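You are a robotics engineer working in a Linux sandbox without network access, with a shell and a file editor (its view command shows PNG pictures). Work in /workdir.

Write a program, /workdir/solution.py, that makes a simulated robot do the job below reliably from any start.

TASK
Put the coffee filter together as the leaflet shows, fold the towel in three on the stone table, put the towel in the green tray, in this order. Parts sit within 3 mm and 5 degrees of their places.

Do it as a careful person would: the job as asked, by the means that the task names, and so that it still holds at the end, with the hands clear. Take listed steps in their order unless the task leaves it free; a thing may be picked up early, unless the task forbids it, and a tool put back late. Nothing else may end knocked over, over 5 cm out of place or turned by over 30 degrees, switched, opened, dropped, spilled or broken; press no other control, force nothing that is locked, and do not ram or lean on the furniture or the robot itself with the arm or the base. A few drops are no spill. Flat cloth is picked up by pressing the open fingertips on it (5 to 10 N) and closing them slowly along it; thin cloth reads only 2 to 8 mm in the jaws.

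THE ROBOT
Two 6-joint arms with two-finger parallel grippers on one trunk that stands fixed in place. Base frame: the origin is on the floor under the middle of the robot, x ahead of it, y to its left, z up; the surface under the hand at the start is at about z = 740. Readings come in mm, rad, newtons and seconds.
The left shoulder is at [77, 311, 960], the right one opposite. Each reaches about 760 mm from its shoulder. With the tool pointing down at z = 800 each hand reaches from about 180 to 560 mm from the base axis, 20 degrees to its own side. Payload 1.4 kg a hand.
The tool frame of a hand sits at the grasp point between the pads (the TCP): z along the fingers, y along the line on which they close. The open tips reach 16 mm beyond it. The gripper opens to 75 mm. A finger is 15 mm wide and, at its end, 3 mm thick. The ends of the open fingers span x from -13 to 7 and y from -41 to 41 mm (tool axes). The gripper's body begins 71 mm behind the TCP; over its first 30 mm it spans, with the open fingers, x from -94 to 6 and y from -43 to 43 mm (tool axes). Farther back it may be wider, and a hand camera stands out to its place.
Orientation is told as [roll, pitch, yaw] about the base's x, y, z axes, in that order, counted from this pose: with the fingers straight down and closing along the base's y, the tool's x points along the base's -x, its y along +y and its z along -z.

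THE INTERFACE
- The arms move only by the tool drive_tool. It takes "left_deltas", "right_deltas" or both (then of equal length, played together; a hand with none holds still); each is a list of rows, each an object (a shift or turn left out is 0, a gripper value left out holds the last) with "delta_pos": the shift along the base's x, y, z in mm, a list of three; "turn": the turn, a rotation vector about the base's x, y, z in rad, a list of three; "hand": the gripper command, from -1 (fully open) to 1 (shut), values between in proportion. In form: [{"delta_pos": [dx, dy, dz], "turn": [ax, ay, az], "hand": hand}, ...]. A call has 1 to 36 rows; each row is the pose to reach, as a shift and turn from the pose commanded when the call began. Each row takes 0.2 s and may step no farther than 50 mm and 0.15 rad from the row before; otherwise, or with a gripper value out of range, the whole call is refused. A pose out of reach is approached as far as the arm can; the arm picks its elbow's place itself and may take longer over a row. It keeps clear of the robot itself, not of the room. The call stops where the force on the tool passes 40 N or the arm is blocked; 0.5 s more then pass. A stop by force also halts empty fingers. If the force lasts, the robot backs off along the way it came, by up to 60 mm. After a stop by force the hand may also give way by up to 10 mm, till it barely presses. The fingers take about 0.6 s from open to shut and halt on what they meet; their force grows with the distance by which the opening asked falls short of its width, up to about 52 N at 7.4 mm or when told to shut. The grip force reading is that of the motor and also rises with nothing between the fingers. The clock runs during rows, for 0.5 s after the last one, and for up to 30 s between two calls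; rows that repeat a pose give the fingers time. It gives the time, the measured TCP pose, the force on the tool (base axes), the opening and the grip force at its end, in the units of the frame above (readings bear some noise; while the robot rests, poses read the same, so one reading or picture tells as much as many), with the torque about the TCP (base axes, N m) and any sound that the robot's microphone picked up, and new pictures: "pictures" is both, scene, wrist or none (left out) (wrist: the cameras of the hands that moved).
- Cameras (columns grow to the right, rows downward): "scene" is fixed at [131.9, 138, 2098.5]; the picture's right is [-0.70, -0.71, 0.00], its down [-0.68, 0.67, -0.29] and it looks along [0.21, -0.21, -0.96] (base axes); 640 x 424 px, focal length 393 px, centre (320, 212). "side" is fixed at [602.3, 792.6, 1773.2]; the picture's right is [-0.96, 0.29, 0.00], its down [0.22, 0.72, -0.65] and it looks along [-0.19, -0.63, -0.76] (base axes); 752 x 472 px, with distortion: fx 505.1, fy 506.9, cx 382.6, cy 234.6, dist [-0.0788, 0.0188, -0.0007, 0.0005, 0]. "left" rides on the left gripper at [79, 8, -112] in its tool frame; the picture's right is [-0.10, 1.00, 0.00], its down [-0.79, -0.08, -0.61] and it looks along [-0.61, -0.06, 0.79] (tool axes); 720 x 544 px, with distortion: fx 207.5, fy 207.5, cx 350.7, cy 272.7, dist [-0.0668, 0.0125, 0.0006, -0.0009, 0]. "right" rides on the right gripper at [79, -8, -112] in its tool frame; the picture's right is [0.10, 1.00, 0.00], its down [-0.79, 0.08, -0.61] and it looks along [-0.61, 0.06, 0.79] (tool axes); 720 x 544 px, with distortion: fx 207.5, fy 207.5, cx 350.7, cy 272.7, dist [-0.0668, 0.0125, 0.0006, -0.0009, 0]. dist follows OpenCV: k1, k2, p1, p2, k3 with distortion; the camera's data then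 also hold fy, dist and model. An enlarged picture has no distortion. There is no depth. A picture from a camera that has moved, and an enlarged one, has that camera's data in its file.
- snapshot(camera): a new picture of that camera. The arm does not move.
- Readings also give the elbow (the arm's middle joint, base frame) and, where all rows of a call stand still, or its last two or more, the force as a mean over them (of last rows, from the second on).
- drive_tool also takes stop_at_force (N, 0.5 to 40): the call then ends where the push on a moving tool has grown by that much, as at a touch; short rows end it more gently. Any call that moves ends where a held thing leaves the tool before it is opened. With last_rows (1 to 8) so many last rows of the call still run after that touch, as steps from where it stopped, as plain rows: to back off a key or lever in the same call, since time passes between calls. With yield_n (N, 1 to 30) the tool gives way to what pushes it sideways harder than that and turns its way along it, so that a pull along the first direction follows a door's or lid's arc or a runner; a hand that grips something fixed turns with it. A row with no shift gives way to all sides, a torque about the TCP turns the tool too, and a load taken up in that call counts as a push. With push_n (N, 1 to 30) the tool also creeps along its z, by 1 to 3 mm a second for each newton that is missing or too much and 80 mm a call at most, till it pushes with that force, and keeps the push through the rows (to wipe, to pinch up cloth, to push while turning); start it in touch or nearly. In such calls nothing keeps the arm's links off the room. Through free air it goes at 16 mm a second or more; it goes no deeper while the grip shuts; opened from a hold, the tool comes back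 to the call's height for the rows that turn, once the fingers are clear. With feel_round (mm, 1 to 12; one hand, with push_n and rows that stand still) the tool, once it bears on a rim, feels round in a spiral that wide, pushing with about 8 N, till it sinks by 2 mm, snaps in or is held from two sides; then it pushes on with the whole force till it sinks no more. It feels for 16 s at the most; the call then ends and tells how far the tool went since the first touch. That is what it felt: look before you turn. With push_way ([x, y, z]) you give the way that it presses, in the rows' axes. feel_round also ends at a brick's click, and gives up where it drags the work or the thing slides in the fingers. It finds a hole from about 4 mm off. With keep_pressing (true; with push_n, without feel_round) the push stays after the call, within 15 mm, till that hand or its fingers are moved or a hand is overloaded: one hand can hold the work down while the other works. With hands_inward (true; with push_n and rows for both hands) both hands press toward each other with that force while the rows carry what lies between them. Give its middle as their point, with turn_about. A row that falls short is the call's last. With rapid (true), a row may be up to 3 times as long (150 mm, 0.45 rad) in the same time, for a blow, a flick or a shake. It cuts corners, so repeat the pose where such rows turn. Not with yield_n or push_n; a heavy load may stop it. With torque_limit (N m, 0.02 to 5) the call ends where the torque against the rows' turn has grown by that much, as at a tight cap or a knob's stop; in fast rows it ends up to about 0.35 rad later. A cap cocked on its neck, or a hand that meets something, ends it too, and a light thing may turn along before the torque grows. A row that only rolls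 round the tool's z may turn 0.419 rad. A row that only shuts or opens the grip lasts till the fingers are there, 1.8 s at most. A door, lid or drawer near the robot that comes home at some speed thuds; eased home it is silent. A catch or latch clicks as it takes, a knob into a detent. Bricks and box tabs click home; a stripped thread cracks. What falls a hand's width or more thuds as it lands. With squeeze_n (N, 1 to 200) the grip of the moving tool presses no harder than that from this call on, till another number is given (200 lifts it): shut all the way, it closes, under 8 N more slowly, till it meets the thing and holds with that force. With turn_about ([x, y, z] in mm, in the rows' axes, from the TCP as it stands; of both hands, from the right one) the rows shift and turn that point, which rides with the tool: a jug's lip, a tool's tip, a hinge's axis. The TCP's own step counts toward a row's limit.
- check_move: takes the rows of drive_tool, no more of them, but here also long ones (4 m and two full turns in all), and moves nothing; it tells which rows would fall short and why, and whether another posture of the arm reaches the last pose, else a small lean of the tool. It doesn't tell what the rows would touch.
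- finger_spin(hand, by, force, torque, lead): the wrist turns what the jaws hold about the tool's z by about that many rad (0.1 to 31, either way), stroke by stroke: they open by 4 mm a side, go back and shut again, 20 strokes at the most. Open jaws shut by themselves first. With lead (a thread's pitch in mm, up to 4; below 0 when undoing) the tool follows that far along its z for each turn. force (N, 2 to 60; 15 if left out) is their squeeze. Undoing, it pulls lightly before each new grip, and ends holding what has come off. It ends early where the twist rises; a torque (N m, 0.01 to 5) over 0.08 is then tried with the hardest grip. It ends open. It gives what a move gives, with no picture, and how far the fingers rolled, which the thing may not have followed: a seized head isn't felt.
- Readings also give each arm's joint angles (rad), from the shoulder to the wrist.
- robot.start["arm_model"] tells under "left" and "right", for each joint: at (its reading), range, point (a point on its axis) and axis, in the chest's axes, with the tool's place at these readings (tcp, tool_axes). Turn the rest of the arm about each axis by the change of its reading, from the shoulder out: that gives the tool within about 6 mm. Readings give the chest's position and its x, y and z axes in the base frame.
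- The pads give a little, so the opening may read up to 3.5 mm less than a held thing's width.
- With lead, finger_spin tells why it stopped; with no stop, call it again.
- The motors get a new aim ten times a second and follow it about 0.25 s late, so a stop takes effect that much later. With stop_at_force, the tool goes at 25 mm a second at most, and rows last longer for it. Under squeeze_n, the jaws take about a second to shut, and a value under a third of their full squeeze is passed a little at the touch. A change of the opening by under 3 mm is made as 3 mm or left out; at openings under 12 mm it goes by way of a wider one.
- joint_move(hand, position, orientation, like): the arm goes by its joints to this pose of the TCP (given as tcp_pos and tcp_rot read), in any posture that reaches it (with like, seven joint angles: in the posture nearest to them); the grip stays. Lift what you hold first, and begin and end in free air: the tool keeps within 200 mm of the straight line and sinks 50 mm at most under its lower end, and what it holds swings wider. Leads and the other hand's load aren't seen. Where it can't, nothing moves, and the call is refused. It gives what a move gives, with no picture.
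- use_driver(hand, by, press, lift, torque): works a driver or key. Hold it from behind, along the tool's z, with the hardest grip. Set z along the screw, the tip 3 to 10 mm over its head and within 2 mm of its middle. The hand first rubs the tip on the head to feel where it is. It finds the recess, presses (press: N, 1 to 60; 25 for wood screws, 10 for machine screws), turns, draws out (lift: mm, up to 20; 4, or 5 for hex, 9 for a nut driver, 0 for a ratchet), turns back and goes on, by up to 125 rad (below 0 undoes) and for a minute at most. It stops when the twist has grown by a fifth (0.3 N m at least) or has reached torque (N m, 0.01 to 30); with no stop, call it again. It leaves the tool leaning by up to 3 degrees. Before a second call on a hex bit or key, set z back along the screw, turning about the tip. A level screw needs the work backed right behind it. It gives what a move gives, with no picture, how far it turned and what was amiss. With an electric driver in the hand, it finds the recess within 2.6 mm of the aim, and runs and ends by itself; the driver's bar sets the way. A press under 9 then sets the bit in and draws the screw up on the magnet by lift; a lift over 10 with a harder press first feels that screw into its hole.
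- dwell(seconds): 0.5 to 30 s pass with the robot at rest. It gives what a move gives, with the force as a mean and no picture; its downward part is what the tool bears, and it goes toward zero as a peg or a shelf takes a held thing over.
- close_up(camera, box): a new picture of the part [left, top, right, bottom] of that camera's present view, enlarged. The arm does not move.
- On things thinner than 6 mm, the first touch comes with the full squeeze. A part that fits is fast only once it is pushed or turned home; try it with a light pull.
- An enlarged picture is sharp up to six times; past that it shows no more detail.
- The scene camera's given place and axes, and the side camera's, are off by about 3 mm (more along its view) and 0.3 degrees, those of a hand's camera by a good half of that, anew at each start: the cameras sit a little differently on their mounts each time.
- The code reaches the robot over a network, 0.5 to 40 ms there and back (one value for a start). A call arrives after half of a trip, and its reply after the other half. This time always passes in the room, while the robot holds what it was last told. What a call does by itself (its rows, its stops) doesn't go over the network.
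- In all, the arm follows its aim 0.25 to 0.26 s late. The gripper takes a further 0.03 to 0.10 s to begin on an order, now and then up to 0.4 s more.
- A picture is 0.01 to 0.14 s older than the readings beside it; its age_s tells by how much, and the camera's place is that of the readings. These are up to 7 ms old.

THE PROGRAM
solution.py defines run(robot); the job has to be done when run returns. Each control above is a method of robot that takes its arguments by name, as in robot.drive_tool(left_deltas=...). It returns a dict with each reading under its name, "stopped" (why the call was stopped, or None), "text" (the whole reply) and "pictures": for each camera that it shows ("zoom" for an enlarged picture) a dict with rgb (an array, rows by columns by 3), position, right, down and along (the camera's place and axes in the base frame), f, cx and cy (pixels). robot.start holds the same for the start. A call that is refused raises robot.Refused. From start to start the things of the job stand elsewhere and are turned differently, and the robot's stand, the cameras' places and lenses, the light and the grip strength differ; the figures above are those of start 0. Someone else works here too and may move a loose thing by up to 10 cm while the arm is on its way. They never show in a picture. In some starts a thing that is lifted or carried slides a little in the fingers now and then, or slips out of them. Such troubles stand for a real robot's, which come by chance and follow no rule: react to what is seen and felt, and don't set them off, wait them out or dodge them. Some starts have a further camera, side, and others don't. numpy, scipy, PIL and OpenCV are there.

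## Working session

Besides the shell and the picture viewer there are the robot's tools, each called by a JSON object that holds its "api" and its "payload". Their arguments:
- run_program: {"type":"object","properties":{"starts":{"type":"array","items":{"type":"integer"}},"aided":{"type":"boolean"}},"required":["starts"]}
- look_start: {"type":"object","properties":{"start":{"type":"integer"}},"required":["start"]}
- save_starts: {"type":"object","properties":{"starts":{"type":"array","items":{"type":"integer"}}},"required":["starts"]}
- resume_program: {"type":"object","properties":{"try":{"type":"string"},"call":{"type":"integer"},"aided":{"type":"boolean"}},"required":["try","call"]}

Start 0 reads:
time_s: 0.0
left_tcp_pos: [263.5, 455.8, 1028.7]
left_tcp_rot: [0.009, 0.0, 0.01]
left_contact_force: [0.3, 0.9, 1.1]
left_wrist_torque: [0.03, 0.01, -0.01]
left_opening: 74.9
left_gripper_force: 0.1
left_joint angles: [-0.559, 0.091, 0.0, 1.536, 1.511, 1.578, -0.548]
left_elbow: [97.0, 323.0, 1223.0]
right_tcp_pos: [311.3, -120.5, 982.5]
right_tcp_rot: [0.012, -0.003, 0.009]
right_contact_force: [-0.2, 0.6, -0.2]
right_wrist_torque: [-0.01, -0.02, 0.04]
right_opening: 74.9
right_gripper_force: 0.1
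right_joint angles: [0.543, 0.276, 0.0, 1.501, 1.356, 1.562, 0.532]
right_elbow: [139.1, -253.0, 1213.8]
chest position: [0.0, 0.0, 960.1]
chest axes: [[1.0, 0.0, 0.0], [0.0, 1.0, 0.0], [0.0, 0.0, 1.0]]
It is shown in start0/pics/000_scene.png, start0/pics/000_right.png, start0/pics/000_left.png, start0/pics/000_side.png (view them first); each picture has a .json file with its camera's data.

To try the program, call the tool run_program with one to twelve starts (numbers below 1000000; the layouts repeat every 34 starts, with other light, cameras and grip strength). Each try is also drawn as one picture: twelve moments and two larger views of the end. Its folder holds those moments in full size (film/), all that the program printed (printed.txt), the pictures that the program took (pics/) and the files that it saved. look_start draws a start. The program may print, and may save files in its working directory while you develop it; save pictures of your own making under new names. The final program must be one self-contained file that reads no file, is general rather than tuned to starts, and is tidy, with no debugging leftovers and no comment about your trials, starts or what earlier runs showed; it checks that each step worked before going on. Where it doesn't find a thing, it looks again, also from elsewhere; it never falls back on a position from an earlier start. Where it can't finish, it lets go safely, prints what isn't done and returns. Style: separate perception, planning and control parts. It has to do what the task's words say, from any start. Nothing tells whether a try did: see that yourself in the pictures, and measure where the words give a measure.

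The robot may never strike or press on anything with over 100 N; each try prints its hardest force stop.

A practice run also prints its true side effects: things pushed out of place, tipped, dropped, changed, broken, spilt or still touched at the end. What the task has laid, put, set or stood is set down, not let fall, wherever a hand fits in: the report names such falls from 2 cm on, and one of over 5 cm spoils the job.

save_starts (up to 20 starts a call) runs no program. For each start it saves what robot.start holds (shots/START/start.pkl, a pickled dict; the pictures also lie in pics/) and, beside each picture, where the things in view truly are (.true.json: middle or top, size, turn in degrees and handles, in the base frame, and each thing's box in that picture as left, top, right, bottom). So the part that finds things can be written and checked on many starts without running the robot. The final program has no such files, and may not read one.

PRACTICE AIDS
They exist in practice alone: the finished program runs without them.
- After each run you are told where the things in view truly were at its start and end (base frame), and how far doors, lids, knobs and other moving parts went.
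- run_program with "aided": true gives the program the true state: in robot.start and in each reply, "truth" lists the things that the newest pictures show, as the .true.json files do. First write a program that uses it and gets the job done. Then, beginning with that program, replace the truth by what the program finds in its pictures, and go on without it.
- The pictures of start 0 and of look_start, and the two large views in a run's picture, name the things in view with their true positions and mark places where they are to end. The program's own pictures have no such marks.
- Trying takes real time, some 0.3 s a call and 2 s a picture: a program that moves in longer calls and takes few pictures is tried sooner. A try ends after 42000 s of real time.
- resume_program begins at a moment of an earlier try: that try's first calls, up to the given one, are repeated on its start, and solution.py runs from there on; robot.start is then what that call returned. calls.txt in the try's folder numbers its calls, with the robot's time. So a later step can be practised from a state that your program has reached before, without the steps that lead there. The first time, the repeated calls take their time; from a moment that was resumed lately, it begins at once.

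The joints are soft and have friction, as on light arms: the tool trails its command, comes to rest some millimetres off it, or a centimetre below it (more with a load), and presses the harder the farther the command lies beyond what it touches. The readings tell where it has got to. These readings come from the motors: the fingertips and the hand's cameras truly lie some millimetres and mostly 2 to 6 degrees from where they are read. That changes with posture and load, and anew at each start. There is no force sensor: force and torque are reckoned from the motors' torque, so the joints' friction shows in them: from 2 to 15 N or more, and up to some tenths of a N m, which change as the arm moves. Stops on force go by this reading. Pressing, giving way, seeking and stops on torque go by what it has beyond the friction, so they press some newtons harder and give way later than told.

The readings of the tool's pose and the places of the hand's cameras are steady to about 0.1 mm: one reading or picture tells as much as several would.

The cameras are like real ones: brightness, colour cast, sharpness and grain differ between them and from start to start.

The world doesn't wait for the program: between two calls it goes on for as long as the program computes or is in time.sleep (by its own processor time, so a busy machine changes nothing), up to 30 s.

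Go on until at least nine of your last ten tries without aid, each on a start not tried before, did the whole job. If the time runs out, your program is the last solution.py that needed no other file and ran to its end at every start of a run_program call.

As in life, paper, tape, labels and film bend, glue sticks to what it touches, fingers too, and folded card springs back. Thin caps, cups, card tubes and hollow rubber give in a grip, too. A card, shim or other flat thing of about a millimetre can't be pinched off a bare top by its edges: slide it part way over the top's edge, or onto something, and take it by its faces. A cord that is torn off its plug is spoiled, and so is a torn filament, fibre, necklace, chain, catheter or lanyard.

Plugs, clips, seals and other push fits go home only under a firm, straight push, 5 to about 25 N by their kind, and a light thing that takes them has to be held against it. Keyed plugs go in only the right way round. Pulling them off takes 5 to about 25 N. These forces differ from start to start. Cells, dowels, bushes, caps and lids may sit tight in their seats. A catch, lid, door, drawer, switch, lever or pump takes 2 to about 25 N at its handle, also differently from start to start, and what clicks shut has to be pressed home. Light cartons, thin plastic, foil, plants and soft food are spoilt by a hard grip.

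```bash
cd /workdir; ls -laR . | head -60; cat start0/pics/*.json | head -200; nproc; free -g; python3 -V; pip list 2>/dev/null
```

```text
.:
total 16
drwxr-xr-x  4 agent agent 4096 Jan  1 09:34 .
drwxr-xr-x 22 root  root  4096 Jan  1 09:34 ..
drwxr-xr-x  2 agent agent 4096 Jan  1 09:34 pics
drwxr-xr-x  3 agent agent 4096 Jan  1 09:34 start0

./pics:
total 8
drwxr-xr-x 2 agent agent 4096 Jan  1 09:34 .
drwxr-xr-x 4 agent agent 4096 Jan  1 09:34 ..

./start0:
total 12
drwxr-xr-x 3 agent agent 4096 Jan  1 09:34 .
drwxr-xr-x 4 agent agent 4096 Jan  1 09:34 ..
drwxr-xr-x 2 agent agent 4096 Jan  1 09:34 pics

./start0/pics:
total 1940
drwxr-xr-x 2 agent agent   4096 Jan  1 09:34 .
drwxr-xr-x 3 agent agent   4096 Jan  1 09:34 ..
-rw-r--r-- 1 agent agent    275 Jan  1  1970 000_left.json
-rw-r--r-- 1 agent agent 441253 Jan  1  1970 000_left.png
-rw-r--r-- 1 agent agent    276 Jan  1  1970 000_right.json
-rw-r--r-- 1 agent agent 584596 Jan  1  1970 000_right.png
-rw-r--r-- 1 agent agent    195 Jan  1  1970 000_scene.json
-rw-r--r-- 1 agent agent 418408 Jan  1  1970 000_scene.png
-rw-r--r-- 1 agent agent    275 Jan  1  1970 000_side.json
-rw-r--r-- 1 agent agent 507986 Jan  1  1970 000_side.png
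{"position": [185.1, 460.1, 1141.3], "right": [0.0866, 0.9962, 0.0071], "down": [0.7877, -0.0729, 0.6118], "along": [0.6099, -0.0474, -0.791], "f": 207.5, "cx": 350.7, "cy": 272.7, "fy": 207.5, "dist": [-0.0668, 0.0125, 0.0006, -0.0009, 0], "model": "radial", "age_s": 0.036}{"position": [232.2, -130.5, 1093.9], "right": [-0.1072, 0.9942, 0.0104], "down": [0.7838, 0.0781, 0.6161], "along": [0.6117, 0.0742, -0.7876], "f": 207.5, "cx": 350.7, "cy": 272.7, "fy": 207.5, "dist": [-0.0668, 0.0125, 0.0006, -0.0009, 0], "model": "radial", "age_s": 0.025}{"position": [131.9, 138.0, 2098.5], "right": [-0.705, -0.7092, 0.0], "down": [-0.6779, 0.6738, -0.294], "along": [0.2085, -0.2072, -0.9558], "f": 393.4, "cx": 320.0, "cy": 212.0, "age_s": 0.055}{"position": [602.3, 792.6, 1773.2], "right": [-0.9561, 0.2932, 0.0], "down": [0.2217, 0.7229, -0.6544], "along": [-0.1919, -0.6256, -0.7561], "f": 505.1, "cx": 382.6, "cy": 234.6, "fy": 506.9, "dist": [-0.0788, 0.0188, -0.0007, 0.0005, 0], "model": "radial", "age_s": 0.021}2
               total        used        free      shared  buff/cache   available
Mem:               3           0           3           0           0           3
Swap:              0           0           0
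Python 3.13.15
```

View /workdir/start0/pics/000_scene.png

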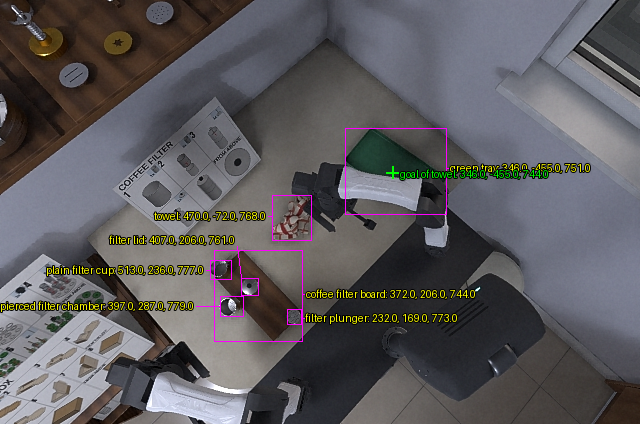

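View /workdir/start0/pics/000_right.png

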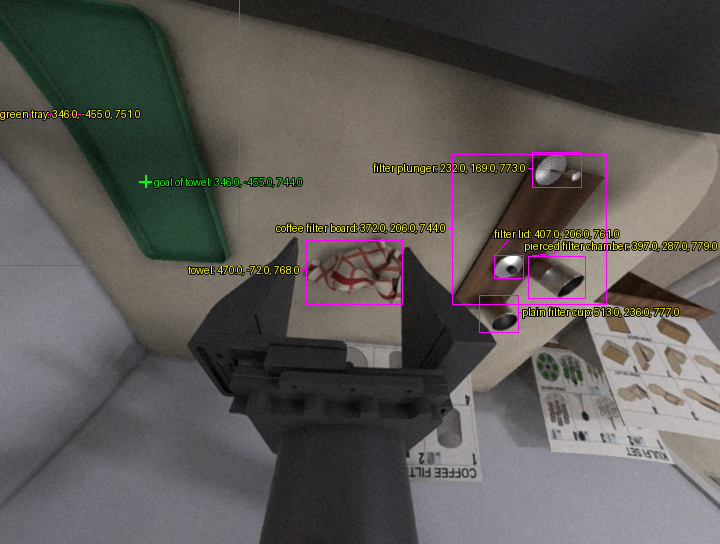

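View /workdir/start0/pics/000_left.png

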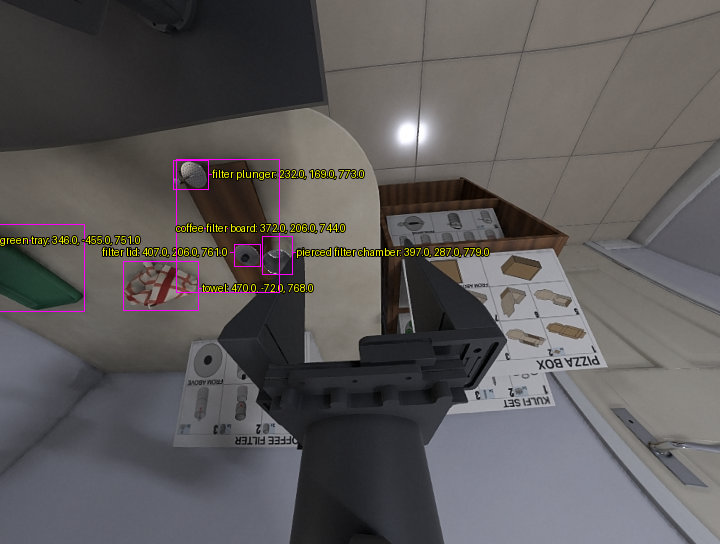

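View /workdir/start0/pics/000_side.png

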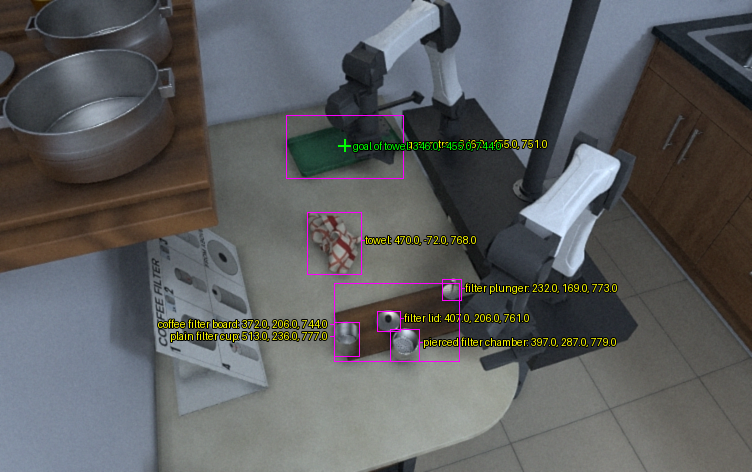

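{"api": "save_starts", "payload": {"starts": [0,1,2,3,4,5,6,7,8,9,10,11,12,13,14,15,16,17,18,19]}}

```text
shots/0: start.pkl, pics/000_scene.true.json, pics/000_right.true.json, pics/000_left.true.json, pics/000_side.true.json
shots/1: start.pkl, pics/000_scene.true.json, pics/000_right.true.json, pics/000_left.true.json, pics/000_side.true.json
shots/2: start.pkl, pics/000_scene.true.json, pics/000_right.true.json, pics/000_left.true.json, pics/000_side.true.json
shots/3: start.pkl, pics/000_scene.true.json, pics/000_right.true.json, pics/000_left.true.json, pics/000_side.true.json
shots/4: start.pkl, pics/000_scene.true.json, pics/000_right.true.json, pics/000_left.true.json, pics/000_side.true.json
shots/5: start.pkl, pics/000_scene.true.json, pics/000_right.true.json, pics/000_left.true.json, pics/000_side.true.json
shots/6: start.pkl, pics/000_scene.true.json, pics/000_right.true.json, pics/000_left.true.json, pics/000_side.true.json
shots/7: start.pkl, pics/000_scene.true.json, pics/000_right.true.json, pics/000_left.true.json, pics/000_side.true.json
shots/8: start.pkl, pics/000_scene.true.json, pics/000_right.true.json, pics/000_left.true.json, pics/000_side.true.json
shots/9: start.pkl, pics/000_scene.true.json, pics/000_right.true.json, pics/000_left.true.json, pics/000_side.true.json
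shots/10: start.pkl, pics/000_scene.true.json, pics/000_right.true.json, pics/000_left.true.json, pics/000_side.true.json
shots/11: start.pkl, pics/000_scene.true.json, pics/000_right.true.json, pics/000_left.true.json, pics/000_side.true.json
shots/12: start.pkl, pics/000_scene.true.json, pics/000_right.true.json, pics/000_left.true.json, pics/000_side.true.json
shots/13: start.pkl, pics/000_scene.true.json, pics/000_right.true.json, pics/000_left.true.json, pics/000_side.true.json
shots/14: start.pkl, pics/000_scene.true.json, pics/000_right.true.json, pics/000_left.true.json, pics/000_side.true.json
shots/15: start.pkl, pics/000_scene.true.json, pics/000_right.true.json, pics/000_left.true.json, pics/000_side.true.json
shots/16: start.pkl, pics/000_scene.true.json, pics/000_right.true.json, pics/000_left.true.json, pics/000_side.true.json
shots/17: start.pkl, pics/000_scene.true.json, pics/000_right.true.json, pics/000_left.true.json, pics/000_side.true.json
shots/18: start.pkl, pics/000_scene.true.json, pics/000_right.true.json, pics/000_left.true.json, pics/000_side.true.json
shots/19: start.pkl, pics/000_scene.true.json, pics/000_right.true.json, pics/000_left.true.json, pics/000_side.true.json
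```

```bash
cd /workdir; ls -R shots | head -40; cat shots/0/pics/*scene*.true.json; python3 -c "
import numpy, scipy, cv2, PIL; print(numpy.__version__, scipy.__version__, cv2.__version__, PIL.__version__)
import pkgutil; print([m.name for m in pkgutil.iter_modules() if 'site-packages' in str(m.module_finder)])"; which gcc g++ cc
```

```text
shots:
0
1
10
11
12
13
14
15
16
17
18
19
2
3
4
5
6
7
8
9

shots/0:
pics
start.pkl

shots/0/pics:
000_left.json
000_left.png
000_left.true.json
000_right.json
000_right.png
000_right.true.json
000_scene.json
000_scene.png
000_scene.true.json
000_side.json
000_side.png
000_side.true.json

{"time_s": 0.0, "things": [{"name": "plain filter cup", "centre": [513.0, 236.0, 777.0], "size": [56.0, 56.0, 58.0], "yaw": -84.0, "tilt": 0, "foot_top_z": [748.0, 806.0], "box": [210, 260, 231, 279]}, {"name": "pierced filter chamber", "centre": [397.0, 287.0, 779.0], "size": [56.0, 55.0, 68.0], "yaw": 83.0, "tilt": 15, "foot_top_z": [738.0, 820.0], "box": [220, 296, 243, 316]}, {"name": "filter plunger", "centre": [232.0, 169.0, 773.0], "size": [46.0, 46.0, 50.0], "yaw": 129.0, "tilt": 0, "foot_top_z": [748.0, 798.0], "box": [287, 309, 301, 324]}, {"name": "filter lid", "centre": [407.0, 206.0, 761.0], "size": [56.0, 56.0, 26.0], "yaw": 90.0, "tilt": 0, "foot_top_z": [748.0, 774.0], "box": [241, 278, 258, 295]}, {"name": "towel", "centre": [470.0, -72.0, 768.0], "corners": [[420.0, -24.0, 743.0], [473.0, -181.0, 741.0], [517.0, -191.0, 756.0], [469.0, 38.0, 743.0]], "top_z": 834.0, "own_corners": [[510.0, -87.0, 741.0], [473.0, -181.0, 741.0], [502.0, -144.0, 776.0], [420.0, -24.0, 743.0]], "lies_open": 0.16, "box": [272, 195, 311, 240]}, {"name": "stone table", "top": [545.0, -100.0, 740.0], "size": [1190.0, 780.0], "yaw": -90.0}, {"name": "towel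 tray", "top": [346.0, -455.0, 744.0], "size": [174.0, 334.0], "yaw": -83.0}, {"name": "coffee filter board", "centre": [372.0, 206.0, 744.0], "size": [130.0, 300.0, 8.0], "yaw": -90.0, "tilt": 0, "foot_top_z": [740.0, 748.0], "box": [214, 250, 302, 341]}, {"name": "green tray", "centre": [346.0, -455.0, 751.0], "size": [180.0, 340.0, 22.0], "yaw": -83.0, "tilt": 0, "foot_top_z": [740.0, 762.0], "box": [345, 128, 446, 214]}]}2.3.5 1.16.1 4.12.0 12.3.0
['OpenGL', 'PIL', 'absl', 'etils', 'fsspec', 'glfw', 'importlib_resources', 'mujoco', 'numpy', 'scipy', 'typing_extensions', 'zipp']which: no gcc in (/usr/local/sbin:/usr/local/bin:/usr/sbin:/usr/bin:/sbin:/bin)
which: no g++ in (/usr/local/sbin:/usr/local/bin:/usr/sbin:/usr/bin:/sbin:/bin)
which: no cc in (/usr/local/sbin:/usr/local/bin:/usr/sbin:/usr/bin:/sbin:/bin)
```

{"api": "save_starts", "payload": {"starts": [20,21,22,23,24,25,26,27,28,29,30,31,32,33]}}

```text
shots/20: start.pkl, pics/000_scene.true.json, pics/000_right.true.json, pics/000_left.true.json, pics/000_side.true.json
shots/21: start.pkl, pics/000_scene.true.json, pics/000_right.true.json, pics/000_left.true.json, pics/000_side.true.json
shots/22: start.pkl, pics/000_scene.true.json, pics/000_right.true.json, pics/000_left.true.json, pics/000_side.true.json
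shots/23: start.pkl, pics/000_scene.true.json, pics/000_right.true.json, pics/000_left.true.json, pics/000_side.true.json
shots/24: start.pkl, pics/000_scene.true.json, pics/000_right.true.json, pics/000_left.true.json, pics/000_side.true.json
shots/25: start.pkl, pics/000_scene.true.json, pics/000_right.true.json, pics/000_left.true.json, pics/000_side.true.json
shots/26: start.pkl, pics/000_scene.true.json, pics/000_right.true.json, pics/000_left.true.json, pics/000_side.true.json
shots/27: start.pkl, pics/000_scene.true.json, pics/000_right.true.json, pics/000_left.true.json, pics/000_side.true.json
shots/28: start.pkl, pics/000_scene.true.json, pics/000_right.true.json, pics/000_left.true.json, pics/000_side.true.json
shots/29: start.pkl, pics/000_scene.true.json, pics/000_right.true.json, pics/000_left.true.json, pics/000_side.true.json
shots/30: start.pkl, pics/000_scene.true.json, pics/000_right.true.json, pics/000_left.true.json, pics/000_side.true.json
shots/31: start.pkl, pics/000_scene.true.json, pics/000_right.true.json, pics/000_left.true.json, pics/000_side.true.json
shots/32: start.pkl, pics/000_scene.true.json, pics/000_right.true.json, pics/000_left.true.json, pics/000_side.true.json
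shots/33: start.pkl, pics/000_scene.true.json, pics/000_right.true.json, pics/000_left.true.json, pics/000_side.true.json
```

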